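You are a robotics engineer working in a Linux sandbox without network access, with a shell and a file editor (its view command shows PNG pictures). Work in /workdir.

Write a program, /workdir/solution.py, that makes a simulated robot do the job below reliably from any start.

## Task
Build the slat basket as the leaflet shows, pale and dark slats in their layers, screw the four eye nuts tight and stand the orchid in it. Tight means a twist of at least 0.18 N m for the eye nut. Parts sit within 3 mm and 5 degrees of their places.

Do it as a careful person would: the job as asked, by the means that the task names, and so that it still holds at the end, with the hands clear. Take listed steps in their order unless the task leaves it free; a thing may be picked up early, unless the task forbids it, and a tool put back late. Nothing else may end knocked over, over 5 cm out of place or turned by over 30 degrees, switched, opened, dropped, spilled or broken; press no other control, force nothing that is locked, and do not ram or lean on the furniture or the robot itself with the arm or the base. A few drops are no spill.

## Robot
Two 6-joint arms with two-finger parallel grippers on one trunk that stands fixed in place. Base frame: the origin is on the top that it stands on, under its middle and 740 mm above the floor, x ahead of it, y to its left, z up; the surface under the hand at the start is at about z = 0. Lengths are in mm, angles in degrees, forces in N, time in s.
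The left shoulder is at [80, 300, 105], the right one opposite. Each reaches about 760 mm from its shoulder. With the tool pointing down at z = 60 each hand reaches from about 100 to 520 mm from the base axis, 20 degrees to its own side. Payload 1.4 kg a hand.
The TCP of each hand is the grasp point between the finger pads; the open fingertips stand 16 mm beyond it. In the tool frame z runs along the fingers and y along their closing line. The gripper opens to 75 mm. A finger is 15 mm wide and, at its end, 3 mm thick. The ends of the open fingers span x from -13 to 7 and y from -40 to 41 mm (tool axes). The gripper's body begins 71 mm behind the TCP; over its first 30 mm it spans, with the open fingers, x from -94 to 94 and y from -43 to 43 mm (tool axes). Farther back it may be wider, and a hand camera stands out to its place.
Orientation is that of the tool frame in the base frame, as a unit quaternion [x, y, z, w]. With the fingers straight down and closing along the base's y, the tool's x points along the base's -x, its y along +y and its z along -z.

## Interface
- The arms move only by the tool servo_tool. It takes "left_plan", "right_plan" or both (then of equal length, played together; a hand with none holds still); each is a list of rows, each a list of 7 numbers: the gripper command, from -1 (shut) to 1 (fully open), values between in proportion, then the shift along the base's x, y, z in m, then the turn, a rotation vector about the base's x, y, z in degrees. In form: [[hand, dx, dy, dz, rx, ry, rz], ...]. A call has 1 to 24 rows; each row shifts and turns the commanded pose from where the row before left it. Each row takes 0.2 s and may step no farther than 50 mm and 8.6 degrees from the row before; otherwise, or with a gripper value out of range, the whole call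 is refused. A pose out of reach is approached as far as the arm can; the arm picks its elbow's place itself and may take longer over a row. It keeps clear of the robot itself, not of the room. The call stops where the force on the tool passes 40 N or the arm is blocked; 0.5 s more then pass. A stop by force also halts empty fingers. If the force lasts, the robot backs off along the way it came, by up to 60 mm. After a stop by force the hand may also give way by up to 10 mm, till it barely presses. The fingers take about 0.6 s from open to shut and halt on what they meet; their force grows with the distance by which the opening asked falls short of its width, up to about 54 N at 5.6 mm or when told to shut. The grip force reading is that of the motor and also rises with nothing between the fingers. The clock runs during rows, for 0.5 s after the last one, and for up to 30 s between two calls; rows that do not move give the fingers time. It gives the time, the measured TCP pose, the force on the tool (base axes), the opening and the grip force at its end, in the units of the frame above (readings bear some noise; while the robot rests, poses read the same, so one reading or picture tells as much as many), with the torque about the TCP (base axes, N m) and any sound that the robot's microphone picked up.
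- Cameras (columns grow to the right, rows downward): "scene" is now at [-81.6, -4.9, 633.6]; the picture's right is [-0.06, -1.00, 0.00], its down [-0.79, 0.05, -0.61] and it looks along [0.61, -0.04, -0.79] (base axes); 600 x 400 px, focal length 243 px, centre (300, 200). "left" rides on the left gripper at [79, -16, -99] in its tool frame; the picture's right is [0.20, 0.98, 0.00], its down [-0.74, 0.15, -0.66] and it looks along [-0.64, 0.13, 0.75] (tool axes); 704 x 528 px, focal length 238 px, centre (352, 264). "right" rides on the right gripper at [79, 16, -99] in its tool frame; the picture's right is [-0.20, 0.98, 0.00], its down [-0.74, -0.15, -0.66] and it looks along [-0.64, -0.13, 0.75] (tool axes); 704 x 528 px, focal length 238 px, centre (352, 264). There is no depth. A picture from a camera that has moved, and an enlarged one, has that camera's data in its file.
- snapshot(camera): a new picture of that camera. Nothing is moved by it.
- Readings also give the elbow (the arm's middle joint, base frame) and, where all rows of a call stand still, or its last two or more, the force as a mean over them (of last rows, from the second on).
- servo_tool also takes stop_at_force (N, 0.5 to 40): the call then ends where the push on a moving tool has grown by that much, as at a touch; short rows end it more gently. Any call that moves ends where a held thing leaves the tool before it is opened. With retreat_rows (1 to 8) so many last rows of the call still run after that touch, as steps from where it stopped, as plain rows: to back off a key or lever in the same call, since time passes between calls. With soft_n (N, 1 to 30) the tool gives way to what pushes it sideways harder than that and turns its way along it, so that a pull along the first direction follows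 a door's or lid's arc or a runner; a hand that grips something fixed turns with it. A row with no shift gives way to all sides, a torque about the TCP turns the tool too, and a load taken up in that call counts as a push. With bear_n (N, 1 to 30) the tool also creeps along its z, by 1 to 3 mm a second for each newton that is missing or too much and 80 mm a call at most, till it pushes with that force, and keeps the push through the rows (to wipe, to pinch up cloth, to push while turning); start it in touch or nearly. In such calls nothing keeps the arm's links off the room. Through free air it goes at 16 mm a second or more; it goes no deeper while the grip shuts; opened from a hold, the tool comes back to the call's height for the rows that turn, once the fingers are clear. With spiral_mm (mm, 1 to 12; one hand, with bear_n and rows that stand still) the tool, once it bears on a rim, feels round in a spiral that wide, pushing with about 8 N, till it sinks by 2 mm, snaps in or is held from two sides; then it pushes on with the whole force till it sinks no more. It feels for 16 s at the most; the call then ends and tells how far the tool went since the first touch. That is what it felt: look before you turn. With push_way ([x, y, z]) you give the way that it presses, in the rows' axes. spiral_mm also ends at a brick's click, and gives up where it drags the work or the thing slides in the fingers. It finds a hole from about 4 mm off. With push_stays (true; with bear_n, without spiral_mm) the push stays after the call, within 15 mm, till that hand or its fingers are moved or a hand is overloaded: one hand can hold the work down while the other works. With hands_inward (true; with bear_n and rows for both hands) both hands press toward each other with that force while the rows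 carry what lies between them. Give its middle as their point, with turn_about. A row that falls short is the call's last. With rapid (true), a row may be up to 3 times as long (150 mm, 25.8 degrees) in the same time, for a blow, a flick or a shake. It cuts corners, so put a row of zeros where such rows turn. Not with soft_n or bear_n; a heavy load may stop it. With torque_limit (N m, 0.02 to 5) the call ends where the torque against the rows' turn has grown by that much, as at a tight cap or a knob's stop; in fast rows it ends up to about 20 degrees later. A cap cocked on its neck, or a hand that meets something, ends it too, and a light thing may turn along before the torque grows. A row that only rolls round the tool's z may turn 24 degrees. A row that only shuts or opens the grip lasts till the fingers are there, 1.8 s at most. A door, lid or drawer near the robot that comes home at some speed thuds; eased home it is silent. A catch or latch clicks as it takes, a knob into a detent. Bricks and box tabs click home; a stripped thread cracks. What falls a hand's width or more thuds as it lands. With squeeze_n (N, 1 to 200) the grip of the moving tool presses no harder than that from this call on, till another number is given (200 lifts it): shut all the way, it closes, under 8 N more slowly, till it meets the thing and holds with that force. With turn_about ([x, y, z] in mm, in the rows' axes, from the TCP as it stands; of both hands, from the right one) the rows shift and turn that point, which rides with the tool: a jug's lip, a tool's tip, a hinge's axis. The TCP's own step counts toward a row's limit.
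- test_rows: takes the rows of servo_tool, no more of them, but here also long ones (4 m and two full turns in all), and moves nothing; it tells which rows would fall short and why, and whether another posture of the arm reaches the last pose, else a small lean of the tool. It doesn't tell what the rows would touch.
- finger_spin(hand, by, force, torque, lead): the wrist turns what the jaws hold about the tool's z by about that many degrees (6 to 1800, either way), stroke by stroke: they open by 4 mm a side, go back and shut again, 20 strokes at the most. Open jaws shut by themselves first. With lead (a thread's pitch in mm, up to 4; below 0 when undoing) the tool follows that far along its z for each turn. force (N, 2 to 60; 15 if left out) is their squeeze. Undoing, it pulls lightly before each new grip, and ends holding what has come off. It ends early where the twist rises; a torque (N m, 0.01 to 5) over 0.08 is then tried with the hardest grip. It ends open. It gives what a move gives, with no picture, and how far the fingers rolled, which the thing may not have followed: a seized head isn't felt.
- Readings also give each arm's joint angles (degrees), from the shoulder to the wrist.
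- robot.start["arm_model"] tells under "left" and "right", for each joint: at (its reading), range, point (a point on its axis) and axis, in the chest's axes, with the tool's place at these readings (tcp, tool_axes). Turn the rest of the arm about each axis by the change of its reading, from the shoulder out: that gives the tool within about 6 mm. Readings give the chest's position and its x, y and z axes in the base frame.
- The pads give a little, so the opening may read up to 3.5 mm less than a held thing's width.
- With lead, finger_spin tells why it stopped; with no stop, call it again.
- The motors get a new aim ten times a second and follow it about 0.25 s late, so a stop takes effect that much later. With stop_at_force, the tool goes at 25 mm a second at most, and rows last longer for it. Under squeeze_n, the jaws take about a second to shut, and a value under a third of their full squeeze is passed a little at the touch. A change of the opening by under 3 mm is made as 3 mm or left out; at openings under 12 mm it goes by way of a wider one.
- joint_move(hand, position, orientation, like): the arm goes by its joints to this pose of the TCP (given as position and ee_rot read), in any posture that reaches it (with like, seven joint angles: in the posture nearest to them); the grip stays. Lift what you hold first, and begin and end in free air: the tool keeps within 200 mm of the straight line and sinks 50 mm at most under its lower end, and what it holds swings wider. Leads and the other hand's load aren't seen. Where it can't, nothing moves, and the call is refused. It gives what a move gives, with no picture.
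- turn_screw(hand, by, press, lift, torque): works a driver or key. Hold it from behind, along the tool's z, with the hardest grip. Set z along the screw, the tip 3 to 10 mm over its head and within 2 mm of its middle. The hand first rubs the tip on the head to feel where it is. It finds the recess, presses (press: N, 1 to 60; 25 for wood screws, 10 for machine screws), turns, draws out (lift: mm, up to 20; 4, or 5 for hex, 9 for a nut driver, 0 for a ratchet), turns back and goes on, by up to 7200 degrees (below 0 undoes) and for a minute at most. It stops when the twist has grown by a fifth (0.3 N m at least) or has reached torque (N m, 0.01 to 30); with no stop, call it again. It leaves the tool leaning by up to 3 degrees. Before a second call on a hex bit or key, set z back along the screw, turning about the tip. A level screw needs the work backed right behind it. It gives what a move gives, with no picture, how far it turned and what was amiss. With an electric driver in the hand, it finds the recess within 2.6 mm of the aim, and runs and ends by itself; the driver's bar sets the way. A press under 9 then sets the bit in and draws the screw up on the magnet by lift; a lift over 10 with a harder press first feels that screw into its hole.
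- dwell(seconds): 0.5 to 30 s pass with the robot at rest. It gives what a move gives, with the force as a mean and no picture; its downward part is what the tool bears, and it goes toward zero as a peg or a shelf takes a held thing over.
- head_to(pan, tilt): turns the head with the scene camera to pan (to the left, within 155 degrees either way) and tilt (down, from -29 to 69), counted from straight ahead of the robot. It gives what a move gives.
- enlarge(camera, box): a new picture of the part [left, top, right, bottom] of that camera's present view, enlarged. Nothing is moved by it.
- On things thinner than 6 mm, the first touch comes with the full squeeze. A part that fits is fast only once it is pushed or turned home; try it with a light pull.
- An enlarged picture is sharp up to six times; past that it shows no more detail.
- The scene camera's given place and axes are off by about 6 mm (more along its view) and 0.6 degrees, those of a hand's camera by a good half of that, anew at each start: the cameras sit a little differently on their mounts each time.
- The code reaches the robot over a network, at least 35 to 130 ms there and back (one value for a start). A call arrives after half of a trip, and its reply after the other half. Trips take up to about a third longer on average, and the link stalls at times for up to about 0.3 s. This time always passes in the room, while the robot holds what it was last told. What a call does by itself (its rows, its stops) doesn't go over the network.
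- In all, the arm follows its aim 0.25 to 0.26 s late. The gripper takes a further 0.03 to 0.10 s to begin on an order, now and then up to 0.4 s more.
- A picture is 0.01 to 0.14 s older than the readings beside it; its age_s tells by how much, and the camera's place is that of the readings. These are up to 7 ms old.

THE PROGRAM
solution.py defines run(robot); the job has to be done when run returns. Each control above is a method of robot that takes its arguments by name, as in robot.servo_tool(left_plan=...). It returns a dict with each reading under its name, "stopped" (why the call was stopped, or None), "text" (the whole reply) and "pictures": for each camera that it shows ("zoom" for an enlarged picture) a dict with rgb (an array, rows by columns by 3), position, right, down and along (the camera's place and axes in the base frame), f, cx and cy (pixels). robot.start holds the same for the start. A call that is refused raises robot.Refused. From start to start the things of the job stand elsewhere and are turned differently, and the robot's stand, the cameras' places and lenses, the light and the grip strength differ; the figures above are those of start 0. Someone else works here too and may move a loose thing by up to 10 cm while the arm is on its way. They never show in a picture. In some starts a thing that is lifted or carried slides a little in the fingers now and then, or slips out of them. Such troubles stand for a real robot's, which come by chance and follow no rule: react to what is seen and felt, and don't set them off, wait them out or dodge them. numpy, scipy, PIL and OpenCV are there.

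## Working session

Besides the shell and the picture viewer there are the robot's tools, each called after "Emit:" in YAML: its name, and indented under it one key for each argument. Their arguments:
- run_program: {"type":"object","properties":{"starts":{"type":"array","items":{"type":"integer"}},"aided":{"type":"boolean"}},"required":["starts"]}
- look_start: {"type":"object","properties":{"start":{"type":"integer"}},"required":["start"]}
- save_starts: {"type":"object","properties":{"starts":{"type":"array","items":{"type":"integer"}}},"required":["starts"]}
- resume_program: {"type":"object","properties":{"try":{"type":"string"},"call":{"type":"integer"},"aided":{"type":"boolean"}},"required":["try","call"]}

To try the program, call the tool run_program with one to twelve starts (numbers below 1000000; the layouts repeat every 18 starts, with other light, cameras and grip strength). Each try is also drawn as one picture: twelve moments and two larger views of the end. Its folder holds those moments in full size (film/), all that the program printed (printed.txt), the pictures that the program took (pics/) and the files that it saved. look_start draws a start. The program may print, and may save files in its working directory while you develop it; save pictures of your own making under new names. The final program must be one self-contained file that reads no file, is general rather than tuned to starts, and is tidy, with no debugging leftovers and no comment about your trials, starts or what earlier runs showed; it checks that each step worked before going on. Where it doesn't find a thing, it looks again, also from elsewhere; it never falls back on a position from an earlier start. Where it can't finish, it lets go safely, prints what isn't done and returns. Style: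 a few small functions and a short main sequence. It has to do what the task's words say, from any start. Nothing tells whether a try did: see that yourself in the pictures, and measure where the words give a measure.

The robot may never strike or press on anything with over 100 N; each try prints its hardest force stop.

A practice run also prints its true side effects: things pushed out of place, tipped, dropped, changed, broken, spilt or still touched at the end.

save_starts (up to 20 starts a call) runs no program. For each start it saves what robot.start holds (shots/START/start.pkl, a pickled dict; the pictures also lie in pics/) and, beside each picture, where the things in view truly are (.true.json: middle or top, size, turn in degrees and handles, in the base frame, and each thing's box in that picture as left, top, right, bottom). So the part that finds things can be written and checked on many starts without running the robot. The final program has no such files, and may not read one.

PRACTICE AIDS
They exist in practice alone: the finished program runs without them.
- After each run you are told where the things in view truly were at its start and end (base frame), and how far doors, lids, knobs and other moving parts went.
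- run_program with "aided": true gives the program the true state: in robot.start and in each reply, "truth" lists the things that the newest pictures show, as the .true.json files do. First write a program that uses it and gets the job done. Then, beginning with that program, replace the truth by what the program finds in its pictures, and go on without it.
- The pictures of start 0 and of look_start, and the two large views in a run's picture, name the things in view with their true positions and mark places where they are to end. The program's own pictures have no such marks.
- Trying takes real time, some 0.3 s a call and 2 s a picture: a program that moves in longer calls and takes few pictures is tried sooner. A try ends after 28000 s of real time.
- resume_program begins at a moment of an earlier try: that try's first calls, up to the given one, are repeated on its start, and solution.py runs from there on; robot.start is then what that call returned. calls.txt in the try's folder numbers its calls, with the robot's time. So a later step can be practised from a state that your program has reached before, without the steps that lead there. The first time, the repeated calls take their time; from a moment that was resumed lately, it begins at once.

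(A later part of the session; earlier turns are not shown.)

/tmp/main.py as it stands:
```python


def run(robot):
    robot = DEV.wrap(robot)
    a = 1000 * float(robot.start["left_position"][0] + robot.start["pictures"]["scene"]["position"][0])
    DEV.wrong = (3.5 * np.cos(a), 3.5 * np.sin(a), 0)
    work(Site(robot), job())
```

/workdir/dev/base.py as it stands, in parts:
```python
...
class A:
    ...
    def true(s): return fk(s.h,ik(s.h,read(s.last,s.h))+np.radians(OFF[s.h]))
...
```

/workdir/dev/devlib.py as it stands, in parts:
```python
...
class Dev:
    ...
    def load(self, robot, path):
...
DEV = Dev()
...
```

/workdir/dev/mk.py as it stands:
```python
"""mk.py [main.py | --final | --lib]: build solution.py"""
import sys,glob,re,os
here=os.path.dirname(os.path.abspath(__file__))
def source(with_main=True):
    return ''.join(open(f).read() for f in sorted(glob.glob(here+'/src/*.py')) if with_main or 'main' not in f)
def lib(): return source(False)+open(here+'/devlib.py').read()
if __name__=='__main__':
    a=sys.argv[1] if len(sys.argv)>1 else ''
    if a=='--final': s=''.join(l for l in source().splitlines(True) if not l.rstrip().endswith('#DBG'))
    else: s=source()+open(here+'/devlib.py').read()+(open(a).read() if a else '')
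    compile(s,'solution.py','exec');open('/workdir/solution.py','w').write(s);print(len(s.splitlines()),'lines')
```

```bash
cd /workdir/dev; cat src/82_nuts.py; tail -40 ../runs/049_start3013/printed.txt; sed -n 835,860p ../runs/049_start3013/calls.txt | cut -c1-160
```

```text
# ---------------------------------------------------------------- the eye nuts

STROKE, PITCH, WIDE = 90.0, 1.0, 42.0  # degrees a stroke, mm a turn, and the opening that swings clear of the ring
RESISTS, TIGHT = 0.12, 0.32  # N m beyond the reading of a free nut
AMPLY_TIGHT = 0.45  # for a grip on the ring's faces; its edges slip before that
FEELING = np.r_[np.zeros((1, 3)), circle(1.8, 0, 6), np.zeros((1, 3)), circle(3.4, 0, 10), circle(1.8, 0, 5),
                circle(5, 0, 14)]  # where a nut is tried, one after the other, beside the rod's sighted place


class RodTop(Spot):
    """A nut's place on top of a rod, about which the hand has to swing to and fro."""

    def __init__(self, T):
        super().__init__(UPRIGHT_NUT, shift(*T[:3, 3]) @ UPRIGHT_NUT.rest)

    def ways(self, site, arm, grip):
        for aside in (0, -10, 10, -20, 20):
            turn = level(0, 0, 0, (azimuth_of(arm, self.pose[:3, 3]) + aside + STROKE / 2) * DEG)
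            end = self.pose @ turn @ grip.tool
            swing = [self.pose @ turn @ level(0, 0, -10, -angle * DEG) @ grip.tool for angle in range(0, 101, 20)]
            cost = abs(aside) / 30 + strain(min(arm.leeway(arm.ik(T)) for T in (*swing, shift(z=20) @ end)), 14, 2)
            if cost < np.inf:
                cost += strain(min(self.clearance(site, arm, T, WIDE) for T in swing), 12, 3)
                yield Way(cost, turn, shift(z=20) @ end, end)


def feel_onto(site, arm, rod, turn):
    """Touch the rod's tip with the held nut here and there, till it sinks over the tip. Gives the nut's pose then.

    The first touch is wide of the hole. Where the nut slides out between the fingers, later ones end higher."""
    def touch(aside):
        over = shift(*apply(sight_basket(site, arm), rod) + aside) @ UPRIGHT_NUT.rest @ turn @ inv(seat)
        arm.arrive(shift(z=6) @ over, 0.6, foot, 5)
        arm.straight(shift(z=-10) @ over, 1.5)
        arm.follow([arm.ik(over @ seat @ level(0, 0, -11, angle * DEG) @ inv(seat)) for angle in (4, -4, 0)], 10)
        say("  touch", aside, apply(arm.where(), foot) - apply(over, foot), arm.value("contact_force"))  #DBG
        return apply(arm.where(), foot)[0, 2]

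    seat = arm.held[1]
    foot = apply(seat, [[0, 0, NUT_FOOT]])
    on_tip = touch(apply(turn, [0, 5.5, 0]))
    for aside in FEELING:
        arm.straight(shift(z=14) @ arm.where(), 4.0)
        height = touch(apply(turn, aside))
        if 2.6 < on_tip - height < 5.2:
            measure_held(arm)
            return shift(*(arm.where() @ arm.held[1])[:3, 3]) @ turn
        on_tip = max(on_tip, height)
    raise Mishap("an eye nut would not go onto its rod")


class Wrench:
    """A hand that turns a nut clockwise by strokes. angle is the hand's within a stroke, total the nut's."""

    def __init__(self, arm, grip, start):
        self.arm, self.grip, self.start = arm, grip, start
        self.angle = self.total = 0.0
        self.quarters, self.idle, self.seated = 0, [], False

    def tool(self, angle, press=0.0):
        return self.start @ level(0, 0, -PITCH * self.total / 360 - press, -angle * DEG) @ self.grip.tool

    def swing(self, angle, press=0.0, **options):
        angles = np.linspace(self.angle, angle, int(abs(angle - self.angle) / 7.5) + 2)[1:]
        self.angle = angle
        joints = [self.arm.motor_joints(self.arm.ik(self.tool(each, press))) for each in angles]
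        return self.arm.play(joints + joints[-1:], **options)

    def reached(self):
        """The angle that the hand has really got to."""
        return -heading(inv(self.start) @ self.arm.where() @ inv(self.grip.tool)) / DEG

    def twist(self):
        return self.arm.value("ft_torque")[2] - np.median(self.idle or [0.07])

    def tighten(self):
        """Go on by small steps to the stroke's end, or till the nut is tight. Tells whether it is."""
        on_edges, twists = self.quarters % 2, [0.0, 0.0, 0.0]
        while np.mean(twists[-3:]) < (TIGHT if on_edges else AMPLY_TIGHT) and self.angle < STROKE + 8:
            self.swing(self.angle + 5)
            twists.append(self.twist())
            say("   step", self.angle, self.reached(), self.twist(), self.arm.value("contact_force"), self.arm.value("ft_torque"), float(self.arm.value("width")), self.arm.reply.get("sound"))  #DBG
            if on_edges and self.arm.value("width") < 25.8 and max(twists) > 2 * RESISTS:
                return True
        return np.mean(twists[-3:]) >= TIGHT

    def stroke(self):
        """Turn the nut as far as the hand goes, at first pressing it into the thread. Tells whether it is tight."""
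        begin, stop = self.angle, self.swing(STROKE, 4.0 * (self.quarters == 0), torque_limit=2 * RESISTS)
        say("  stroke", self.quarters, begin, self.reached(), self.arm.where()[:3, 3] - self.tool(self.reached())[:3, 3], self.arm.value("contact_force"), self.arm.value("ft_torque"), float(self.arm.value("width")), bool(stop))  #DBG
        self.seated = bool(stop) or self.twist() > RESISTS
        if stop:
            self.angle = self.reached()
        if not self.seated:
            self.idle.append(self.arm.value("ft_torque")[2])
        tight = self.seated and self.tighten()
        self.angle = self.reached()
        self.total += self.angle - begin
        return tight

    def regrip(self):
        """Let go, swing a quarter turn back and take hold again, by turns on the ring's edges and on its faces.

        A nut that resists has lagged behind the fingers."""
        self.arm.set_jaws(WIDE, rows=1)
        self.swing(self.angle - STROKE - 5 * self.seated)
        self.arm.make_up(0.4)
        self.quarters += 1
        if abs(self.arm.set_jaws(0.0, rows=1) - (5.4, 27.0)[self.quarters % 2]) > 3:
            raise Mishap("the hand lost its hold on an eye nut")

    def nut(self):
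        return self.tool(self.angle) @ inv(self.grip.tool) @ level(0, 0, 0, self.quarters * np.pi / 2)


def fit_nut(site, rod):
    move = fetch(site, UPRIGHT_NUT, [RodTop(site.jig @ shift(*rod))])
    arm = move.arm
    carry(site, move)
    if (move.grip.tool @ arm.held[1])[2, 3] < -6:
        raise Mishap("an eye nut has slid out too far to be turned")
    wrench = Wrench(arm, move.grip, feel_onto(site, arm, rod, move.give.turn))
    arm.held = None
    while not wrench.stroke():
        if wrench.quarters > 40:
            raise Mishap("an eye nut does not come tight")
        wrench.regrip()
    say(" tight", wrench.total, wrench.twist())  #DBG
    site.built.append((UPRIGHT_NUT, inv(site.jig) @ wrench.nut()))
    arm.aim = arm.read()
    let_go(arm, WIDE, shift(z=35) @ wrench.tool(wrench.angle))
Trouble: the left arm was stopped: stopped in row 7 (left hand): the held thing left the tool; the commanded pose is now the measured one
Trouble: the left arm was stopped: stopped in row 4 (left hand): the held thing left the tool; the commanded pose is now the measured one
Trouble: no eye nut was found
Trouble: no eye nut was found
Trouble: no eye nut can be gripped
Trouble: no eye nut can be gripped
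Trouble: no eye nut can be gripped
Trouble: no eye nut can be gripped
Trouble: no eye nut can be gripped
Trouble: no eye nut can be gripped
Gave up, as no eye nut can be gripped. Not done: screw on eye nut 4; stand the orchid in the basket; centre the orchid
835 1657.4 s servo_tool
836 1659.9 s servo_tool
837 1661.3 s servo_tool
838 1666.8 s servo_tool
839 1669.8 s servo_tool
840 1669.8 s snapshot
841 1671.7 s servo_tool
842 1673.9 s servo_tool
843 1676.1 s servo_tool
844 1677.4 s servo_tool
845 1680.4 s servo_tool
846 1680.5 s enlarge
847 1682.6 s servo_tool
848 1684.0 s servo_tool
849 1684.0 s snapshot
850 1686.6 s servo_tool
851 1686.7 s snapshot
852 1691.4 s servo_tool
853 1691.5 s enlarge
854 1695.3 s servo_tool
855 1695.4 s enlarge
856 1699.9 s servo_tool
857 1700.0 s snapshot
858 1703.6 s servo_tool
859 1703.7 s enlarge
860 1707.3 s servo_tool
```

```bash
cd /workdir/runs; for d in $(ls -d *_start*); do s=${d##*_start}; s=${s%%[!0-9]*}; if [ $((s % 18)) -eq 8 ]; then echo "== $d  calls: $(wc -l < $d/calls.txt 2>/dev/null)"; ls $d | head -12 | tr '\n' ' '; echo; tail -4 $d/printed.txt | cut -c1-220; fi; done
```

```text
== 012_start8  calls: 140
calls.txt film film.png log.pkl pics printed.txt say.txt solution.py state_survey_140.pkl tips_left.jpg tips_right.jpg 
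[8, 6, 4, 1]
== 034_start26  calls: 240
calls.txt film film.png log.pkl pics printed.txt say.txt solution.py state_17_8.pkl state_18_139.pkl state_19_238.pkl tips_left.jpg 
== 036_start62  calls: 1338
calls.txt film film.png log.pkl pics printed.txt say.txt solution.py state_-1_8.pkl state_0_139.pkl state_10_406.pkl state_11_505.pkl 
Trouble: no eye nut can be gripped
Trouble: no eye nut can be gripped
Trouble: no eye nut can be gripped
Gave up, as no eye nut can be gripped. Not done: screw on eye nut 4; stand the orchid in the basket
== 037_start80  calls: 1399
calls.txt film film.png log.pkl pics printed.txt say.txt solution.py state_-1_8.pkl state_0_139.pkl state_10_532.pkl state_11_559.pkl 
Trouble: the right arm was stopped: injected drop
Trouble: the right arm was stopped: stopped in row 10 (right hand): the force on the tool changed by as much as was asked; the commanded pose now lies on the row's line, as far along as the tool got
Trouble: the right arm was stopped: injected drop
Trouble: the right arm was stopped: injected drop
== 039_start116  calls: 1153
calls.txt film film.png log.pkl pics printed.txt say.txt solution.py state_-1_8.pkl state_0_139.pkl state_10_404.pkl state_11_429.pkl 
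```

```bash
cd /workdir/runs; ls -d 04[5-9]_* | awk -F_start '{printf "%s:%s(L%d) ", $1, $2, $2%18} END{print ""}'; ls /workdir/shots | sort -n | tr '\n' ' '
```

```text
045:2017(L1) 045:2018(L2) 045:2019(L3) 045:2020(L4) 045:2022(L6) 045:2023(L7) 045:2025(L9) 045:2026(L10) 045:2027(L11) 045:2030(L14) 045:2031(L15) 046:113(L5) 047:2034(L0) 047:2036(L2) 047:2037(L3) 047:2038(L4) 047:2039(L5) 047:2041(L7) 047:2046(L12) 047:2047(L13) 047:2048(L14) 047:2049(L15) 047:2050(L16) 047:2051(L17) 048:3000(L12) 048:3001(L13) 048:3002(L14) 048:3003(L15) 048:3004(L16) 048:3005(L17) 048:3006(L0) 048:3007(L1) 048:3008(L2) 048:3009(L3) 048:3010(L4) 048:3011(L5) 049:3012(L6) 049:3013(L7) 049:3015(L9) 049:3016(L10) 049:3017(L11) 049:3018(L12) 049:3023(L17) 049:3030(L6) 049:3031(L7) 049:3033(L9) 049:3034(L10) 049:3035(L11) 
0 1 2 3 4 5 6 7 8 9 10 11 12 13 14 15 16 17 
```

Emit:
look_start:
  start: 3050

```text
time: 0.0
left_position: [397.6, 296.2, 122.5]
left_ee_rot: [0.0, 1.0, -0.003, -0.012]
left_contact_force: [-1.1, -0.2, -1.4]
left_ft_torque: [-0.02, 0.02, -0.02]
left_width: 75.1
left_grasp_force: 0.0
left_joint angles: [0.4, 26.0, 0.0, 73.3, 82.0, 89.7, 0.4]
left_elbow: [196.0, 299.0, 342.1]
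right_position: [197.3, -521.6, 124.7]
right_ee_rot: [0.003, 1.0, -0.003, 0.002]
right_contact_force: [0.2, 0.3, 0.3]
right_ft_torque: [0.0, 0.02, 0.01]
right_width: 75.1
right_grasp_force: 0.0
right_joint angles: [-50.7, 2.7, 0.0, 101.9, 75.0, 90.1, -50.4]
right_elbow: [81.1, -325.2, 369.0]
chest position: [0.0, -0.0, 105.0]
chest axes: [[1.0, 0.0, 0.0], [0.0, 1.0, 0.0], [0.0, 0.0, 1.0]]
head pan, tilt: [-11.5, 49.7]
pictures: runs/050_start3050/pics/000_scene.png, runs/050_start3050/pics/000_right.png, runs/050_start3050/pics/000_left.png
```

```bash
cd /workdir/runs; ls | wc -l; ls | awk -F_ '{print $1}' | uniq -c | tr '\n' ' '; echo; cat 036_start62/printed.txt | cut -c1-200; echo; ls 039_start116; grep -c . 039_start116/say.txt; grep -E "DONE|TROUBLE" 039_start116/say.txt | tail -5 | cut -c1-150; df -h /workdir | tail -1
```

```text
196
      1 002       1 003       1 004       1 005       3 006       1 007       1 008       1 009       1 010       3 011       6 012      12 013       1 014       1 015       1 016       1 017       1 018       1 019       1 020       1 021       1 022       1 023       1 024       1 025       1 026       1 027       1 028       1 029       1 030       1 031       6 032       1 033      10 034       7 035      12 036      12 037      11 038      12 039      12 040       1 041       1 042      11 043       1 044      11 045       1 046      12 047      12 048      12 049       1 050 
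Trouble: the left arm was stopped: stopped in row 6 (left hand): the held thing left the tool; the commanded pose is now the measured one
Trouble: no eye nut could be fetched
Trouble: no eye nut can be gripped
Trouble: no eye nut can be gripped
Trouble: no eye nut can be gripped
Trouble: no eye nut can be gripped
Trouble: no eye nut can be gripped
Gave up, as no eye nut can be gripped. Not done: screw on eye nut 4; stand the orchid in the basket

calls.txt
film
film.png
log.pkl
pics
printed.txt
say.txt
solution.py
state_-1_8.pkl
state_0_139.pkl
state_10_404.pkl
state_11_429.pkl
state_12_449.pkl
state_13_471.pkl
state_14_494.pkl
state_15_631.pkl
state_16_806.pkl
state_17_971.pkl
state_18_1125.pkl
state_19_1150.pkl
state_1_176.pkl
state_2_200.pkl
state_3_225.pkl
state_4_247.pkl
state_5_269.pkl
state_6_290.pkl
state_7_314.pkl
state_8_336.pkl
state_9_379.pkl
tips_left.jpg
tips_right.jpg
649
[631 1228s 1204r] DONE screw on eye nut 1
[806 1624s 1583r] DONE screw on eye nut 2
[971 1985s 1967r] DONE screw on eye nut 3
[1125 2332s 2322r] DONE screw on eye nut 4
[1150 2384s 2362r] DONE stand the orchid in the basket
/dev/vda        252G   22G   60G  27% /
```

View /workdir/runs/050_start3050/pics/000_scene.png

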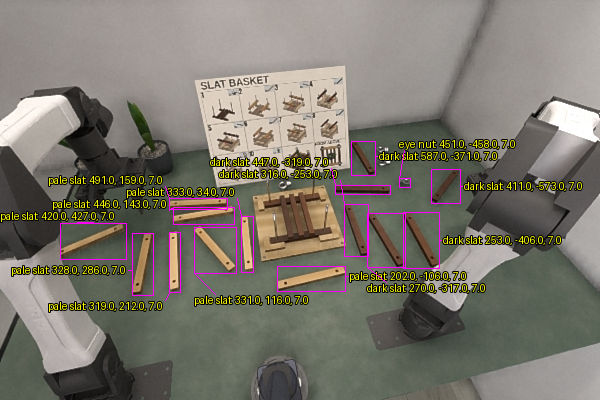

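```bash
cd /workdir; python3 - <<'E'
import json,glob
for s in (8,):
    seen={}
    for f in glob.glob(f'shots/{s}/**/*.true.json',recursive=True)+glob.glob(f'shots/{s}/*.true.json'):
        d=json.load(open(f))
        d=d if isinstance(d,list) else d.get('things',d)
        for t in d: seen[(t.get('name'),str(t.get('middle',t.get('top'))))]=t.get('turn')
    for k,v in seen.items(): print(k,v)
E
cat dev/ends2.py
```

```text
('pale slat', 'None') None
('dark slat', 'None') None
('basket orchid', 'None') None
('eye nut', 'None') None
import sys,glob,os,numpy as np
from PIL import Image,ImageDraw
run=sys.argv[1]; ds=[f'/workdir/runs/{run}_start{s}' for s in sys.argv[2:]]
W=Image.new('RGB',(2*704,((len(ds)+1)//2)*528))
for k,d in enumerate(ds):
    f=sorted(glob.glob(d+'/pics/*.png'),key=lambda f:int(os.path.basename(f).split('_')[0]))[-1]
    t=Image.open(f).convert('RGB').resize((704,528)); ImageDraw.Draw(t).text((3,3),os.path.basename(d)+' '+os.path.basename(f),fill=(255,255,0))
    W.paste(t,(k%2*704,k//2*528))
W.save('/tmp/ends.png')
```

```bash
cd /workdir/dev; python3 mk.py --final; python3 /tmp/lint.py; awk 'length>120' ../solution.py | wc -l; grep -c "DEV\|DBG" ../solution.py; cp ../solution.py final_051.py; rm -rf src_051; cp -r src src_051
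```

```text
2325 lines
unused arg closely view
undefined set()
0
0
```

Emit:
run_program:
  starts: [3013,3050,3068,3036,3037,3038,3039,3040,3041,3042,3043,3044]

```text
start 3013: the program ran to its end; ended at 2478 s after 1178 calls; force stops 0; side effects: none; picture: runs/051_start3013/film.png
truly, at the start (base frame, mm): pale slat middle [333.0, 337.0, 7.0], turned -161.0 degrees; pale slat middle [303.0, 410.0, 7.0], turned -5.0 degrees; pale slat middle [306.0, 465.0, 7.0], turned -2.0 degrees; pale slat middle [323.0, 505.0, 7.0], turned -1.0 degrees; dark slat middle [264.0, 43.0, 7.0], turned -170.0 degrees; dark slat middle [305.0, -22.0, 7.0], turned 3.0 degrees; dark slat middle [311.0, -67.0, 7.0], turned 1.0 degrees; dark slat middle [320.0, -128.0, 7.0], turned 177.0 degrees; pale slat middle [188.0, 582.0, 7.0], turned -13.0 degrees; pale slat middle [164.0, 695.0, 7.0], turned -16.0 degrees; pale slat middle [492.0, 601.0, 7.0], turned 137.0 degrees; pale slat middle [471.0, 380.0, 7.0], turned -71.0 degrees; dark slat middle [164.0, -139.0, 7.0], turned 74.0 degrees; dark slat middle [443.0, -38.0, 7.0], turned -94.0 degrees; basket orchid middle [353.0, -289.0, 72.0], turned 89.0 degrees; eye nut middle [387.0, -171.0, 7.0], turned 160.0 degrees
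truly, at the end (base frame, mm): pale slat middle [441.0, 196.0, 44.0], turned 89.0 degrees; pale slat middle [379.0, 135.0, 30.0], turned 0.0 degrees; pale slat middle [380.0, 259.0, 30.0], turned 0.0 degrees; pale slat middle [380.0, 134.0, 86.0], turned 0.0 degrees; dark slat middle [379.0, 135.0, 58.0], turned 180.0 degrees; dark slat middle [380.0, 259.0, 58.0], turned 0.0 degrees; dark slat middle [442.0, 197.0, 72.0], turned -90.0 degrees; dark slat middle [379.0, 257.0, 114.0], turned 180.0 degrees; pale slat middle [317.0, 197.0, 44.0], turned -90.0 degrees; pale slat middle [442.0, 197.0, 100.0], turned 90.0 degrees; pale slat middle [318.0, 196.0, 100.0], turned 90.0 degrees; pale slat middle [380.0, 258.0, 86.0], turned 0.0 degrees; dark slat middle [318.0, 197.0, 72.0], turned 90.0 degrees; dark slat middle [380.0, 134.0, 114.0], turned 1.0 degrees; basket orchid middle [380.0, 193.0, 108.0], turned -87.0 degrees; eye nut middle [317.0, 134.0, 140.0], turned -58.0 degrees
Trouble: the right arm was stopped: stopped in row 4 (right hand): the held thing left the tool; the commanded pose is now the measured one
Trouble: the left arm was stopped: stopped in row 12 (left hand): the held thing left the tool; the commanded pose is now the measured one

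start 3050: the program ran to its end; ended at 2304 s after 1147 calls; force stops 0; side effects: none; picture: runs/051_start3050/film.png
truly, at the start (base frame, mm): pale slat middle [202.0, -106.0, 7.0], turned 92.0 degrees; pale slat middle [333.0, 34.0, 7.0], turned 0.0 degrees; pale slat middle [331.0, 116.0, 7.0], turned -148.0 degrees; pale slat middle [319.0, 212.0, 7.0], turned -175.0 degrees; dark slat middle [587.0, -371.0, 7.0], turned -178.0 degrees; dark slat middle [270.0, -317.0, 7.0], turned 6.0 degrees; dark slat middle [316.0, -253.0, 7.0], turned -3.0 degrees; dark slat middle [411.0, -573.0, 7.0], turned -53.0 degrees; pale slat middle [328.0, 286.0, 7.0], turned -2.0 degrees; pale slat middle [420.0, 427.0, 7.0], turned 111.0 degrees; pale slat middle [446.0, 143.0, 7.0], turned -89.0 degrees; pale slat middle [491.0, 159.0, 7.0], turned -98.0 degrees; dark slat middle [253.0, -406.0, 7.0], turned -1.0 degrees; dark slat middle [447.0, -319.0, 7.0], turned -104.0 degrees; basket orchid middle [215.0, -581.0, 72.0], turned -158.0 degrees; eye nut middle [451.0, -458.0, 7.0], turned 32.0 degrees
truly, at the end (base frame, mm): pale slat middle [377.0, -168.0, 30.0], turned -1.0 degrees; pale slat middle [379.0, -44.0, 30.0], turned -1.0 degrees; pale slat middle [440.0, -106.0, 44.0], turned -91.0 degrees; pale slat middle [316.0, -103.0, 44.0], turned 89.0 degrees; dark slat middle [378.0, -43.0, 114.0], turned 179.0 degrees; dark slat middle [377.0, -167.0, 114.0], turned -1.0 degrees; dark slat middle [379.0, -44.0, 58.0], turned -1.0 degrees; dark slat middle [317.0, -105.0, 72.0], turned 89.0 degrees; pale slat middle [316.0, -104.0, 100.0], turned -91.0 degrees; pale slat middle [440.0, -106.0, 100.0], turned 89.0 degrees; pale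 slat middle [377.0, -167.0, 86.0], turned 180.0 degrees; pale slat middle [379.0, -43.0, 86.0], turned 0.0 degrees; dark slat middle [377.0, -167.0, 58.0], turned -1.0 degrees; dark slat middle [440.0, -107.0, 72.0], turned -91.0 degrees; basket orchid middle [380.0, -108.0, 108.0], turned -89.0 degrees; eye nut middle [317.0, -42.0, 140.0], turned -147.0 degrees

start 3068: the simulator could not run this start; take another

start 3036: the program ran to its end; ended at 2458 s after 1153 calls; force stops 0; side effects: none; picture: runs/051_start3036/film.png
truly, at the start (base frame, mm): pale slat middle [337.0, 155.0, 7.0], turned 170.0 degrees; pale slat middle [323.0, 105.0, 7.0], turned 1.0 degrees; pale slat middle [410.0, 374.0, 7.0], turned 155.0 degrees; pale slat middle [323.0, 205.0, 7.0], turned -1.0 degrees; dark slat middle [250.0, -250.0, 7.0], turned 16.0 degrees; dark slat middle [266.0, -315.0, 7.0], turned 3.0 degrees; dark slat middle [283.0, -367.0, 7.0], turned 2.0 degrees; dark slat middle [315.0, -409.0, 7.0], turned -2.0 degrees; pale slat middle [425.0, 264.0, 7.0], turned -8.0 degrees; pale slat middle [192.0, 298.0, 7.0], turned 49.0 degrees; pale slat middle [465.0, 135.0, 7.0], turned -93.0 degrees; pale slat middle [215.0, 34.0, 7.0], turned 18.0 degrees; dark slat middle [327.0, -550.0, 7.0], turned 92.0 degrees; dark slat middle [440.0, -357.0, 7.0], turned -80.0 degrees; basket orchid middle [656.0, -400.0, 72.0], turned -66.0 degrees; eye nut middle [191.0, -161.0, 7.0], turned 20.0 degrees
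truly, at the end (base frame, mm): pale slat middle [440.0, -106.0, 44.0], turned 89.0 degrees; pale slat middle [380.0, -43.0, 30.0], turned -1.0 degrees; pale slat middle [440.0, -107.0, 100.0], turned 89.0 degrees; pale slat middle [317.0, -103.0, 44.0], turned -91.0 degrees; dark slat middle [378.0, -43.0, 114.0], turned -1.0 degrees; dark slat middle [377.0, -168.0, 114.0], turned -1.0 degrees; dark slat middle [377.0, -168.0, 58.0], turned -1.0 degrees; dark slat middle [439.0, -107.0, 72.0], turned 89.0 degrees; pale slat middle [379.0, -43.0, 86.0], turned -1.0 degrees; pale slat middle [316.0, -105.0, 100.0], turned -92.0 degrees; pale slat middle [377.0, -167.0, 86.0], turned 179.0 degrees; pale slat middle [377.0, -168.0, 30.0], turned -1.0 degrees; dark slat middle [379.0, -44.0, 58.0], turned 179.0 degrees; dark slat middle [316.0, -105.0, 72.0], turned -91.0 degrees; basket orchid middle [378.0, -102.0, 108.0], turned 90.0 degrees; eye nut middle [315.0, -166.0, 140.0], turned 28.0 degrees

start 3037: the program ran to its end; ended at 2523 s after 1221 calls; force stops 0; side effects: none; picture: runs/051_start3037/film.png
truly, at the start (base frame, mm): pale slat middle [505.0, -135.0, 7.0], turned 103.0 degrees; pale slat middle [132.0, -89.0, 7.0], turned 16.0 degrees; pale slat middle [344.0, 56.0, 7.0], turned 19.0 degrees; pale slat middle [375.0, 279.0, 7.0], turned 19.0 degrees; dark slat middle [211.0, -251.0, 7.0], turned -103.0 degrees; dark slat middle [304.0, -397.0, 7.0], turned 58.0 degrees; dark slat middle [240.0, -656.0, 7.0], turned -146.0 degrees; dark slat middle [318.0, -523.0, 7.0], turned -6.0 degrees; pale slat middle [222.0, 155.0, 7.0], turned 16.0 degrees; pale slat middle [457.0, 216.0, 7.0], turned -2.0 degrees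; pale slat middle [466.0, 98.0, 7.0], turned 97.0 degrees; pale slat middle [536.0, 101.0, 7.0], turned -88.0 degrees; dark slat middle [323.0, -565.0, 7.0], turned 0.0 degrees; dark slat middle [514.0, -374.0, 7.0], turned -84.0 degrees; basket orchid middle [610.0, -476.0, 72.0], turned -7.0 degrees; eye nut middle [576.0, -581.0, 7.0], turned -1.0 degrees
truly, at the end (base frame, mm): pale slat middle [379.0, -144.0, 30.0], turned -1.0 degrees; pale slat middle [377.0, -268.0, 30.0], turned -1.0 degrees; pale slat middle [439.0, -207.0, 44.0], turned 89.0 degrees; pale slat middle [440.0, -207.0, 100.0], turned -91.0 degrees; dark slat middle [439.0, -207.0, 72.0], turned -91.0 degrees; dark slat middle [376.0, -268.0, 58.0], turned -1.0 degrees; dark slat middle [378.0, -268.0, 114.0], turned -1.0 degrees; dark slat middle [378.0, -144.0, 58.0], turned -1.0 degrees; pale slat middle [316.0, -205.0, 44.0], turned 89.0 degrees; pale slat middle [379.0, -144.0, 86.0], turned 179.0 degrees; pale slat middle [378.0, -267.0, 86.0], turned -1.0 degrees; pale slat middle [317.0, -205.0, 100.0], turned -91.0 degrees; dark slat middle [316.0, -205.0, 72.0], turned 89.0 degrees; dark slat middle [380.0, -144.0, 114.0], turned -1.0 degrees; basket orchid middle [379.0, -202.0, 108.0], turned 88.0 degrees; eye nut middle [441.0, -144.0, 140.0], turned 74.0 degrees
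Trouble: an eye nut has slid out too far to be turned

start 3038: the program ran to its end; ended at 2523 s after 1224 calls; force stops 0; side effects: none; picture: runs/051_start3038/film.png
truly, at the start (base frame, mm): pale slat middle [276.0, 43.0, 7.0], turned 18.0 degrees; pale slat middle [327.0, 112.0, 7.0], turned -2.0 degrees; pale slat middle [322.0, 160.0, 7.0], turned -4.0 degrees; pale slat middle [241.0, 231.0, 7.0], turned -166.0 degrees; dark slat middle [320.0, -239.0, 7.0], turned 7.0 degrees; dark slat middle [236.0, -295.0, 7.0], turned 10.0 degrees; dark slat middle [336.0, -357.0, 7.0], turned -1.0 degrees; dark slat middle [225.0, -409.0, 7.0], turned 12.0 degrees; pale slat middle [479.0, 349.0, 7.0], turned -54.0 degrees; pale slat middle [259.0, 323.0, 7.0], turned -2.0 degrees; pale slat middle [451.0, 135.0, 7.0], turned -92.0 degrees; pale slat middle [507.0, 142.0, 7.0], turned 79.0 degrees; dark slat middle [281.0, -533.0, 7.0], turned -120.0 degrees; dark slat middle [460.0, -332.0, 7.0], turned -76.0 degrees; basket orchid middle [548.0, -388.0, 72.0], turned -168.0 degrees; eye nut middle [482.0, 24.0, 7.0], turned -134.0 degrees
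truly, at the end (base frame, mm): pale slat middle [377.0, -168.0, 30.0], turned -1.0 degrees; pale slat middle [379.0, -44.0, 30.0], turned -1.0 degrees; pale slat middle [440.0, -106.0, 44.0], turned 89.0 degrees; pale slat middle [377.0, -167.0, 86.0], turned 179.0 degrees; dark slat middle [378.0, -167.0, 114.0], turned 0.0 degrees; dark slat middle [316.0, -104.0, 72.0], turned 89.0 degrees; dark slat middle [379.0, -43.0, 58.0], turned -1.0 degrees; dark slat middle [377.0, -168.0, 58.0], turned -1.0 degrees; pale slat middle [379.0, -43.0, 86.0], turned -1.0 degrees; pale slat middle [440.0, -106.0, 100.0], turned -91.0 degrees; pale slat middle [316.0, -103.0, 44.0], turned -91.0 degrees; pale slat middle [316.0, -105.0, 100.0], turned -91.0 degrees; dark slat middle [439.0, -106.0, 72.0], turned 89.0 degrees; dark slat middle [378.0, -43.0, 114.0], turned -1.0 degrees; basket orchid middle [379.0, -107.0, 108.0], turned -90.0 degrees; eye nut middle [441.0, -44.0, 140.0], turned 68.0 degrees

start 3039: the program ran to its end; ended at 2629 s after 1218 calls; force stops 0; side effects: none; picture: runs/051_start3039/film.png
truly, at the start (base frame, mm): pale slat middle [273.0, 5.0, 7.0], turned 0.0 degrees; pale slat middle [243.0, 63.0, 7.0], turned -8.0 degrees; pale slat middle [203.0, 136.0, 7.0], turned -174.0 degrees; pale slat middle [144.0, -108.0, 7.0], turned 114.0 degrees; dark slat middle [230.0, -304.0, 7.0], turned 11.0 degrees; dark slat middle [371.0, -636.0, 7.0], turned -97.0 degrees; dark slat middle [287.0, -410.0, 7.0], turned 1.0 degrees; dark slat middle [259.0, -362.0, 7.0], turned 6.0 degrees; pale slat middle [220.0, 211.0, 7.0], turned -11.0 degrees; pale slat middle [240.0, 346.0, 7.0], turned -135.0 degrees; pale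 slat middle [379.0, 114.0, 7.0], turned -86.0 degrees; pale slat middle [456.0, 167.0, 7.0], turned 104.0 degrees; dark slat middle [140.0, -575.0, 7.0], turned 168.0 degrees; dark slat middle [420.0, -345.0, 7.0], turned -88.0 degrees; basket orchid middle [475.0, -532.0, 72.0], turned -6.0 degrees; eye nut middle [137.0, -472.0, 7.0], turned 45.0 degrees
truly, at the end (base frame, mm): pale slat middle [328.0, -94.0, 30.0], turned -1.0 degrees; pale slat middle [390.0, -157.0, 44.0], turned 89.0 degrees; pale slat middle [266.0, -155.0, 44.0], turned -91.0 degrees; pale slat middle [327.0, -218.0, 30.0], turned -1.0 degrees; dark slat middle [330.0, -94.0, 114.0], turned -1.0 degrees; dark slat middle [267.0, -155.0, 72.0], turned 89.0 degrees; dark slat middle [326.0, -218.0, 58.0], turned -1.0 degrees; dark slat middle [327.0, -218.0, 114.0], turned -1.0 degrees; pale slat middle [267.0, -155.0, 100.0], turned -91.0 degrees; pale slat middle [390.0, -157.0, 100.0], turned 89.0 degrees; pale slat middle [327.0, -218.0, 86.0], turned 179.0 degrees; pale slat middle [330.0, -94.0, 86.0], turned 179.0 degrees; dark slat middle [329.0, -94.0, 58.0], turned 179.0 degrees; dark slat middle [390.0, -157.0, 72.0], turned 89.0 degrees; basket orchid middle [328.0, -152.0, 108.0], turned 89.0 degrees; eye nut middle [389.0, -218.0, 140.0], turned 99.0 degrees

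start 3040: the program ran to its end; ended at 2332 s after 1123 calls; force stops 0; side effects: none; picture: runs/051_start3040/film.png
truly, at the start (base frame, mm): pale slat middle [254.0, 35.0, 7.0], turned 11.0 degrees; pale slat middle [284.0, 102.0, 7.0], turned 10.0 degrees; pale slat middle [273.0, 174.0, 7.0], turned -1.0 degrees; pale slat middle [453.0, 310.0, 7.0], turned -175.0 degrees; dark slat middle [331.0, -283.0, 7.0], turned -159.0 degrees; dark slat middle [178.0, -129.0, 7.0], turned 91.0 degrees; dark slat middle [287.0, -372.0, 7.0], turned -3.0 degrees; dark slat middle [399.0, -446.0, 7.0], turned 0.0 degrees; pale slat middle [266.0, 302.0, 7.0], turned -16.0 degrees; pale slat middle [366.0, 247.0, 7.0], turned 179.0 degrees; pale slat middle [449.0, 123.0, 7.0], turned -91.0 degrees; pale slat middle [497.0, 69.0, 7.0], turned -87.0 degrees; dark slat middle [312.0, -609.0, 7.0], turned -12.0 degrees; dark slat middle [461.0, -327.0, 7.0], turned -105.0 degrees; basket orchid middle [549.0, -528.0, 72.0], turned -172.0 degrees; eye nut middle [536.0, -381.0, 7.0], turned -35.0 degrees
truly, at the end (base frame, mm): pale slat middle [377.0, -167.0, 30.0], turned -2.0 degrees; pale slat middle [378.0, -42.0, 30.0], turned -1.0 degrees; pale slat middle [440.0, -106.0, 44.0], turned 89.0 degrees; pale slat middle [440.0, -105.0, 100.0], turned 89.0 degrees; dark slat middle [440.0, -106.0, 72.0], turned -91.0 degrees; dark slat middle [377.0, -167.0, 58.0], turned -1.0 degrees; dark slat middle [378.0, -43.0, 58.0], turned -1.0 degrees; dark slat middle [317.0, -104.0, 72.0], turned 89.0 degrees; pale slat middle [316.0, -104.0, 100.0], turned -91.0 degrees; pale slat middle [380.0, -42.0, 86.0], turned 179.0 degrees; pale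 slat middle [378.0, -167.0, 86.0], turned 179.0 degrees; pale slat middle [316.0, -103.0, 44.0], turned -91.0 degrees; dark slat middle [377.0, -167.0, 114.0], turned 0.0 degrees; dark slat middle [378.0, -43.0, 114.0], turned 180.0 degrees; basket orchid middle [380.0, -108.0, 108.0], turned -91.0 degrees; eye nut middle [439.0, -168.0, 140.0], turned 99.0 degrees
Trouble: an eye nut has slid out too far to be turned

start 3041: the program ran to its end; ended at 2795 s after 1289 calls; force stops 0; side effects: none; picture: runs/051_start3041/film.png
truly, at the start (base frame, mm): pale slat middle [502.0, 277.0, 7.0], turned 74.0 degrees; pale slat middle [178.0, 9.0, 7.0], turned -104.0 degrees; pale slat middle [296.0, 93.0, 7.0], turned -55.0 degrees; pale slat middle [242.0, 396.0, 7.0], turned 21.0 degrees; dark slat middle [275.0, -234.0, 7.0], turned -2.0 degrees; dark slat middle [315.0, -303.0, 7.0], turned -15.0 degrees; dark slat middle [264.0, -368.0, 7.0], turned 6.0 degrees; dark slat middle [301.0, -433.0, 7.0], turned -1.0 degrees; pale slat middle [205.0, 205.0, 7.0], turned -10.0 degrees; pale slat middle [340.0, 326.0, 7.0], turned 4.0 degrees; pale slat middle [396.0, 173.0, 7.0], turned -82.0 degrees; pale slat middle [505.0, -1.0, 7.0], turned 102.0 degrees; dark slat middle [217.0, -558.0, 7.0], turned 99.0 degrees; dark slat middle [428.0, -340.0, 7.0], turned -90.0 degrees; basket orchid middle [535.0, -407.0, 72.0], turned -17.0 degrees; eye nut middle [642.0, -406.0, 7.0], turned -126.0 degrees
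truly, at the end (base frame, mm): pale slat middle [379.0, -43.0, 86.0], turned 0.0 degrees; pale slat middle [377.0, -168.0, 30.0], turned 179.0 degrees; pale slat middle [378.0, -44.0, 30.0], turned 179.0 degrees; pale slat middle [317.0, -105.0, 100.0], turned -91.0 degrees; dark slat middle [379.0, -44.0, 114.0], turned -1.0 degrees; dark slat middle [378.0, -44.0, 58.0], turned -1.0 degrees; dark slat middle [377.0, -167.0, 58.0], turned -1.0 degrees; dark slat middle [440.0, -106.0, 72.0], turned 90.0 degrees; pale slat middle [440.0, -105.0, 100.0], turned 89.0 degrees; pale slat middle [316.0, -104.0, 44.0], turned -90.0 degrees; pale slat middle [439.0, -107.0, 44.0], turned -91.0 degrees; pale slat middle [378.0, -166.0, 86.0], turned 0.0 degrees; dark slat middle [317.0, -105.0, 72.0], turned -91.0 degrees; dark slat middle [378.0, -167.0, 114.0], turned 180.0 degrees; basket orchid middle [378.0, -102.0, 108.0], turned 88.0 degrees; eye nut middle [441.0, -44.0, 140.0], turned 70.0 degrees
Trouble: no eye nut can be gripped
Trouble: no eye nut can be gripped

start 3042: the program ran to its end; ended at 2374 s after 1164 calls; force stops 0; side effects: none; picture: runs/051_start3042/film.png
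truly, at the start (base frame, mm): pale slat middle [278.0, 14.0, 7.0], turned 4.0 degrees; pale slat middle [362.0, 109.0, 7.0], turned -6.0 degrees; pale slat middle [331.0, 155.0, 7.0], turned 2.0 degrees; pale slat middle [302.0, 203.0, 7.0], turned 179.0 degrees; dark slat middle [182.0, -151.0, 7.0], turned -82.0 degrees; dark slat middle [311.0, -293.0, 7.0], turned -9.0 degrees; dark slat middle [298.0, -364.0, 7.0], turned -5.0 degrees; dark slat middle [266.0, -424.0, 7.0], turned -5.0 degrees; pale slat middle [270.0, 254.0, 7.0], turned 10.0 degrees; pale slat middle [363.0, 314.0, 7.0], turned -3.0 degrees; pale slat middle [426.0, 399.0, 7.0], turned 1.0 degrees; pale slat middle [511.0, 158.0, 7.0], turned -101.0 degrees; dark slat middle [262.0, -506.0, 7.0], turned 178.0 degrees; dark slat middle [472.0, -551.0, 7.0], turned 10.0 degrees; basket orchid middle [612.0, -359.0, 72.0], turned -1.0 degrees; eye nut middle [539.0, -442.0, 7.0], turned 162.0 degrees
truly, at the end (base frame, mm): pale slat middle [441.0, -105.0, 44.0], turned -91.0 degrees; pale slat middle [377.0, -168.0, 30.0], turned -1.0 degrees; pale slat middle [380.0, -42.0, 30.0], turned -1.0 degrees; pale slat middle [316.0, -103.0, 44.0], turned 89.0 degrees; dark slat middle [378.0, -167.0, 58.0], turned 179.0 degrees; dark slat middle [317.0, -105.0, 72.0], turned 89.0 degrees; dark slat middle [440.0, -106.0, 72.0], turned 89.0 degrees; dark slat middle [380.0, -44.0, 58.0], turned -1.0 degrees; pale slat middle [378.0, -168.0, 86.0], turned 179.0 degrees; pale slat middle [380.0, -42.0, 86.0], turned -1.0 degrees; pale slat middle [440.0, -105.0, 100.0], turned -91.0 degrees; pale slat middle [316.0, -105.0, 100.0], turned -91.0 degrees; dark slat middle [377.0, -168.0, 114.0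], turned 179.0 degrees; dark slat middle [379.0, -44.0, 114.0], turned -1.0 degrees; basket orchid middle [379.0, -103.0, 108.0], turned 86.0 degrees; eye nut middle [441.0, -44.0, 140.0], turned 92.0 degrees

start 3043: the program ran to its end; ended at 2319 s after 1153 calls; force stops 0; side effects: none; picture: runs/051_start3043/film.png
truly, at the start (base frame, mm): pale slat middle [531.0, 204.0, 7.0], turned -87.0 degrees; pale slat middle [310.0, 37.0, 7.0], turned -10.0 degrees; pale slat middle [218.0, 139.0, 7.0], turned -5.0 degrees; pale slat middle [290.0, 91.0, 7.0], turned 1.0 degrees; dark slat middle [249.0, -279.0, 7.0], turned -22.0 degrees; dark slat middle [517.0, -356.0, 7.0], turned 94.0 degrees; dark slat middle [308.0, -351.0, 7.0], turned -2.0 degrees; dark slat middle [235.0, -408.0, 7.0], turned -168.0 degrees; pale slat middle [327.0, 272.0, 7.0], turned 2.0 degrees; pale slat middle [480.0, 312.0, 7.0], turned -83.0 degrees; pale slat middle [470.0, 117.0, 7.0], turned -84.0 degrees; pale slat middle [389.0, 398.0, 7.0], turned -63.0 degrees; dark slat middle [339.0, -464.0, 7.0], turned 3.0 degrees; dark slat middle [316.0, -566.0, 7.0], turned 144.0 degrees; basket orchid middle [450.0, -543.0, 72.0], turned -100.0 degrees; eye nut middle [383.0, -231.0, 7.0], turned -87.0 degrees
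truly, at the end (base frame, mm): pale slat middle [317.0, -105.0, 100.0], turned -91.0 degrees; pale slat middle [378.0, -168.0, 30.0], turned -1.0 degrees; pale slat middle [441.0, -107.0, 44.0], turned 89.0 degrees; pale slat middle [379.0, -43.0, 30.0], turned -2.0 degrees; dark slat middle [380.0, -44.0, 114.0], turned -1.0 degrees; dark slat middle [378.0, -168.0, 114.0], turned 179.0 degrees; dark slat middle [379.0, -43.0, 58.0], turned -1.0 degrees; dark slat middle [378.0, -168.0, 58.0], turned 179.0 degrees; pale slat middle [378.0, -168.0, 86.0], turned 179.0 degrees; pale slat middle [380.0, -43.0, 86.0], turned -1.0 degrees; pale slat middle [317.0, -103.0, 44.0], turned -91.0 degrees; pale slat middle [440.0, -106.0, 100.0], turned -91.0 degrees; dark slat middle [440.0, -107.0, 72.0], turned 89.0 degrees; dark slat middle [316.0, -104.0, 72.0], turned -91.0 degrees; basket orchid middle [379.0, -103.0, 108.0], turned 89.0 degrees; eye nut middle [439.0, -168.0, 140.0], turned 109.0 degrees

start 3044: the program ran to its end; ended at 2543 s after 1234 calls; force stops 0; side effects: none; picture: runs/051_start3044/film.png
truly, at the start (base frame, mm): pale slat middle [311.0, -17.0, 7.0], turned 0.0 degrees; pale slat middle [282.0, 68.0, 7.0], turned 2.0 degrees; pale slat middle [307.0, 105.0, 7.0], turned 0.0 degrees; pale slat middle [307.0, 359.0, 7.0], turned 40.0 degrees; dark slat middle [266.0, -298.0, 7.0], turned -9.0 degrees; dark slat middle [310.0, -368.0, 7.0], turned 3.0 degrees; dark slat middle [348.0, -418.0, 7.0], turned 3.0 degrees; dark slat middle [343.0, -468.0, 7.0], turned 1.0 degrees; pale slat middle [267.0, 193.0, 7.0], turned -13.0 degrees; pale slat middle [239.0, 261.0, 7.0], turned -3.0 degrees; pale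 slat middle [421.0, 97.0, 7.0], turned -92.0 degrees; pale slat middle [473.0, 99.0, 7.0], turned -98.0 degrees; dark slat middle [295.0, -511.0, 7.0], turned -3.0 degrees; dark slat middle [594.0, -549.0, 7.0], turned 93.0 degrees; basket orchid middle [492.0, -514.0, 72.0], turned -10.0 degrees; eye nut middle [247.0, -139.0, 7.0], turned -81.0 degrees
truly, at the end (base frame, mm): pale slat middle [376.0, -218.0, 30.0], turned -1.0 degrees; pale slat middle [380.0, -93.0, 30.0], turned -1.0 degrees; pale slat middle [440.0, -157.0, 44.0], turned -91.0 degrees; pale slat middle [378.0, -93.0, 86.0], turned -1.0 degrees; dark slat middle [376.0, -217.0, 58.0], turned -1.0 degrees; dark slat middle [379.0, -93.0, 58.0], turned -1.0 degrees; dark slat middle [315.0, -154.0, 72.0], turned 89.0 degrees; dark slat middle [376.0, -218.0, 114.0], turned -1.0 degrees; pale slat middle [376.0, -218.0, 86.0], turned 179.0 degrees; pale slat middle [316.0, -155.0, 100.0], turned -91.0 degrees; pale slat middle [316.0, -153.0, 44.0], turned -91.0 degrees; pale slat middle [439.0, -156.0, 100.0], turned -91.0 degrees; dark slat middle [439.0, -156.0, 72.0], turned 89.0 degrees; dark slat middle [378.0, -94.0, 114.0], turned 179.0 degrees; basket orchid middle [378.0, -155.0, 108.0], turned 91.0 degrees; eye nut middle [317.0, -92.0, 140.0], turned -157.0 degrees
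```

```bash
cat > /tmp/chk51.py <<'E'
import numpy as np
# (tone, x, y, z, yaw) of the slats, then the orchid's middle and yaw
D={
3013:("p441,196,44,89 p379,135,30,0 p380,259,30,0 p380,134,86,0 d379,135,58,180 d380,259,58,0 d442,197,72,-90 d379,257,114,180 p317,197,44,-90 p442,197,100,90 p318,196,100,90 p380,258,86,0 d318,197,72,90 d380,134,114,1",(380,193,-87)),
3050:("p377,-168,30,-1 p379,-44,30,-1 p440,-106,44,-91 p316,-103,44,89 d378,-43,114,179 d377,-167,114,-1 d379,-44,58,-1 d317,-105,72,89 p316,-104,100,-91 p440,-106,100,89 p377,-167,86,180 p379,-43,86,0 d377,-167,58,-1 d440,-107,72,-91",(380,-108,-89)),
3036:("p440,-106,44,89 p380,-43,30,-1 p440,-107,100,89 p317,-103,44,-91 d378,-43,114,-1 d377,-168,114,-1 d377,-168,58,-1 d439,-107,72,89 p379,-43,86,-1 p316,-105,100,-92 p377,-167,86,179 p377,-168,30,-1 d379,-44,58,179 d316,-105,72,-91",(378,-102,90)),
3037:("p379,-144,30,-1 p377,-268,30,-1 p439,-207,44,89 p440,-207,100,-91 d439,-207,72,-91 d376,-268,58,-1 d378,-268,114,-1 d378,-144,58,-1 p316,-205,44,89 p379,-144,86,179 p378,-267,86,-1 p317,-205,100,-91 d316,-205,72,89 d380,-144,114,-1",(379,-202,88)),
3038:("p377,-168,30,-1 p379,-44,30,-1 p440,-106,44,89 p377,-167,86,179 d378,-167,114,0 d316,-104,72,89 d379,-43,58,-1 d377,-168,58,-1 p379,-43,86,-1 p440,-106,100,-91 p316,-103,44,-91 p316,-105,100,-91 d439,-106,72,89 d378,-43,114,-1",(379,-107,-90)),
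3039:("p328,-94,30,-1 p390,-157,44,89 p266,-155,44,-91 p327,-218,30,-1 d330,-94,114,-1 d267,-155,72,89 d326,-218,58,-1 d327,-218,114,-1 p267,-155,100,-91 p390,-157,100,89 p327,-218,86,179 p330,-94,86,179 d329,-94,58,179 d390,-157,72,89",(328,-152,89)),
3040:("p377,-167,30,-2 p378,-42,30,-1 p440,-106,44,89 p440,-105,100,89 d440,-106,72,-91 d377,-167,58,-1 d378,-43,58,-1 d317,-104,72,89 p316,-104,100,-91 p380,-42,86,179 p378,-167,86,179 p316,-103,44,-91 d377,-167,114,0 d378,-43,114,180",(380,-108,-91)),
3041:("p379,-43,86,0 p377,-168,30,179 p378,-44,30,179 p317,-105,100,-91 d379,-44,114,-1 d378,-44,58,-1 d377,-167,58,-1 d440,-106,72,90 p440,-105,100,89 p316,-104,44,-90 p439,-107,44,-91 p378,-166,86,0 d317,-105,72,-91 d378,-167,114,180",(378,-102,88)),
3042:("p441,-105,44,-91 p377,-168,30,-1 p380,-42,30,-1 p316,-103,44,89 d378,-167,58,179 d317,-105,72,89 d440,-106,72,89 d380,-44,58,-1 p378,-168,86,179 p380,-42,86,-1 p440,-105,100,-91 p316,-105,100,-91 d377,-168,114,179 d379,-44,114,-1",(379,-103,86)),
3043:("p317,-105,100,-91 p378,-168,30,-1 p441,-107,44,89 p379,-43,30,-2 d380,-44,114,-1 d378,-168,114,179 d379,-43,58,-1 d378,-168,58,179 p378,-168,86,179 p380,-43,86,-1 p317,-103,44,-91 p440,-106,100,-91 d440,-107,72,89 d316,-104,72,-91",(379,-103,89)),
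3044:("p376,-218,30,-1 p380,-93,30,-1 p440,-157,44,-91 p378,-93,86,-1 d376,-217,58,-1 d379,-93,58,-1 d315,-154,72,89 d376,-218,114,-1 p376,-218,86,179 p316,-155,100,-91 p316,-153,44,-91 p439,-156,100,-91 d439,-156,72,89 d378,-94,114,179",(378,-155,91)),
}
for s,(txt,o) in D.items():
    it=txt.split(); P=np.array([[float(v) for v in t[1:].split(',')] for t in it]); tone=[t[0] for t in it]
    c=P[:,:2].mean(0); yaw=np.mean((P[:,3]+45)%90-45); a=np.radians(yaw); R=np.array([[np.cos(a),-np.sin(a)],[np.sin(a),np.cos(a)]])
    L=(P[:,:2]-c)@R; k=np.abs(L).argmax(1); N=np.zeros_like(L); N[np.arange(14),k]=62*np.sign(L[np.arange(14),k])
    layers=''.join(''.join(sorted(set(t for t,z in zip(tone,P[:,2]) if z==h))) for h in range(30,115,14))
    pot=np.array(o[:2])-3*np.array([np.cos(np.radians(o[2])),np.sin(np.radians(o[2]))])
    print(s,layers,'slats max %.1f mm %.1f deg'%(np.linalg.norm(L-N,axis=1).max(),np.abs((P[:,3]+45)%90-45-yaw).max()),'pot %.1f mm %.1f deg'%(np.linalg.norm(pot-c),abs((o[2]+45)%90-45-yaw)))
E
python3 /tmp/chk51.py; cd /workdir/dev; python3 ends2.py 051 3013 3050 3036 3037 3038 3039; cp /tmp/ends.png /tmp/endsA.png; python3 ends2.py 051 3040 3041 3042 3043 3044; cp /tmp/ends.png /tmp/endsB.png
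```

```text
3013 ppddppd slats max 1.6 mm 1.0 deg pot 0.5 mm 3.0 deg
3050 ppddppd slats max 1.4 mm 0.9 deg pot 2.0 mm 1.9 deg
3036 ppddppd slats max 1.7 mm 0.9 deg pot 0.5 mm 1.1 deg
3037 ppddppd slats max 1.4 mm 0.0 deg pot 1.3 mm 1.0 deg
3038 ppddppd slats max 1.2 mm 0.9 deg pot 1.6 mm 0.9 deg
3039 ppddppd slats max 1.2 mm 0.0 deg pot 1.0 mm 0.0 deg
3040 ppddppd slats max 1.2 mm 1.1 deg pot 2.1 mm 0.1 deg
3041 ppddppd slats max 1.5 mm 0.6 deg pot 0.4 mm 1.4 deg
3042 ppddppd slats max 1.3 mm 0.0 deg pot 0.9 mm 3.0 deg
3043 ppddppd slats max 1.4 mm 0.9 deg pot 0.6 mm 0.1 deg
3044 ppddppd slats max 1.5 mm 0.0 deg pot 2.7 mm 2.0 deg
```

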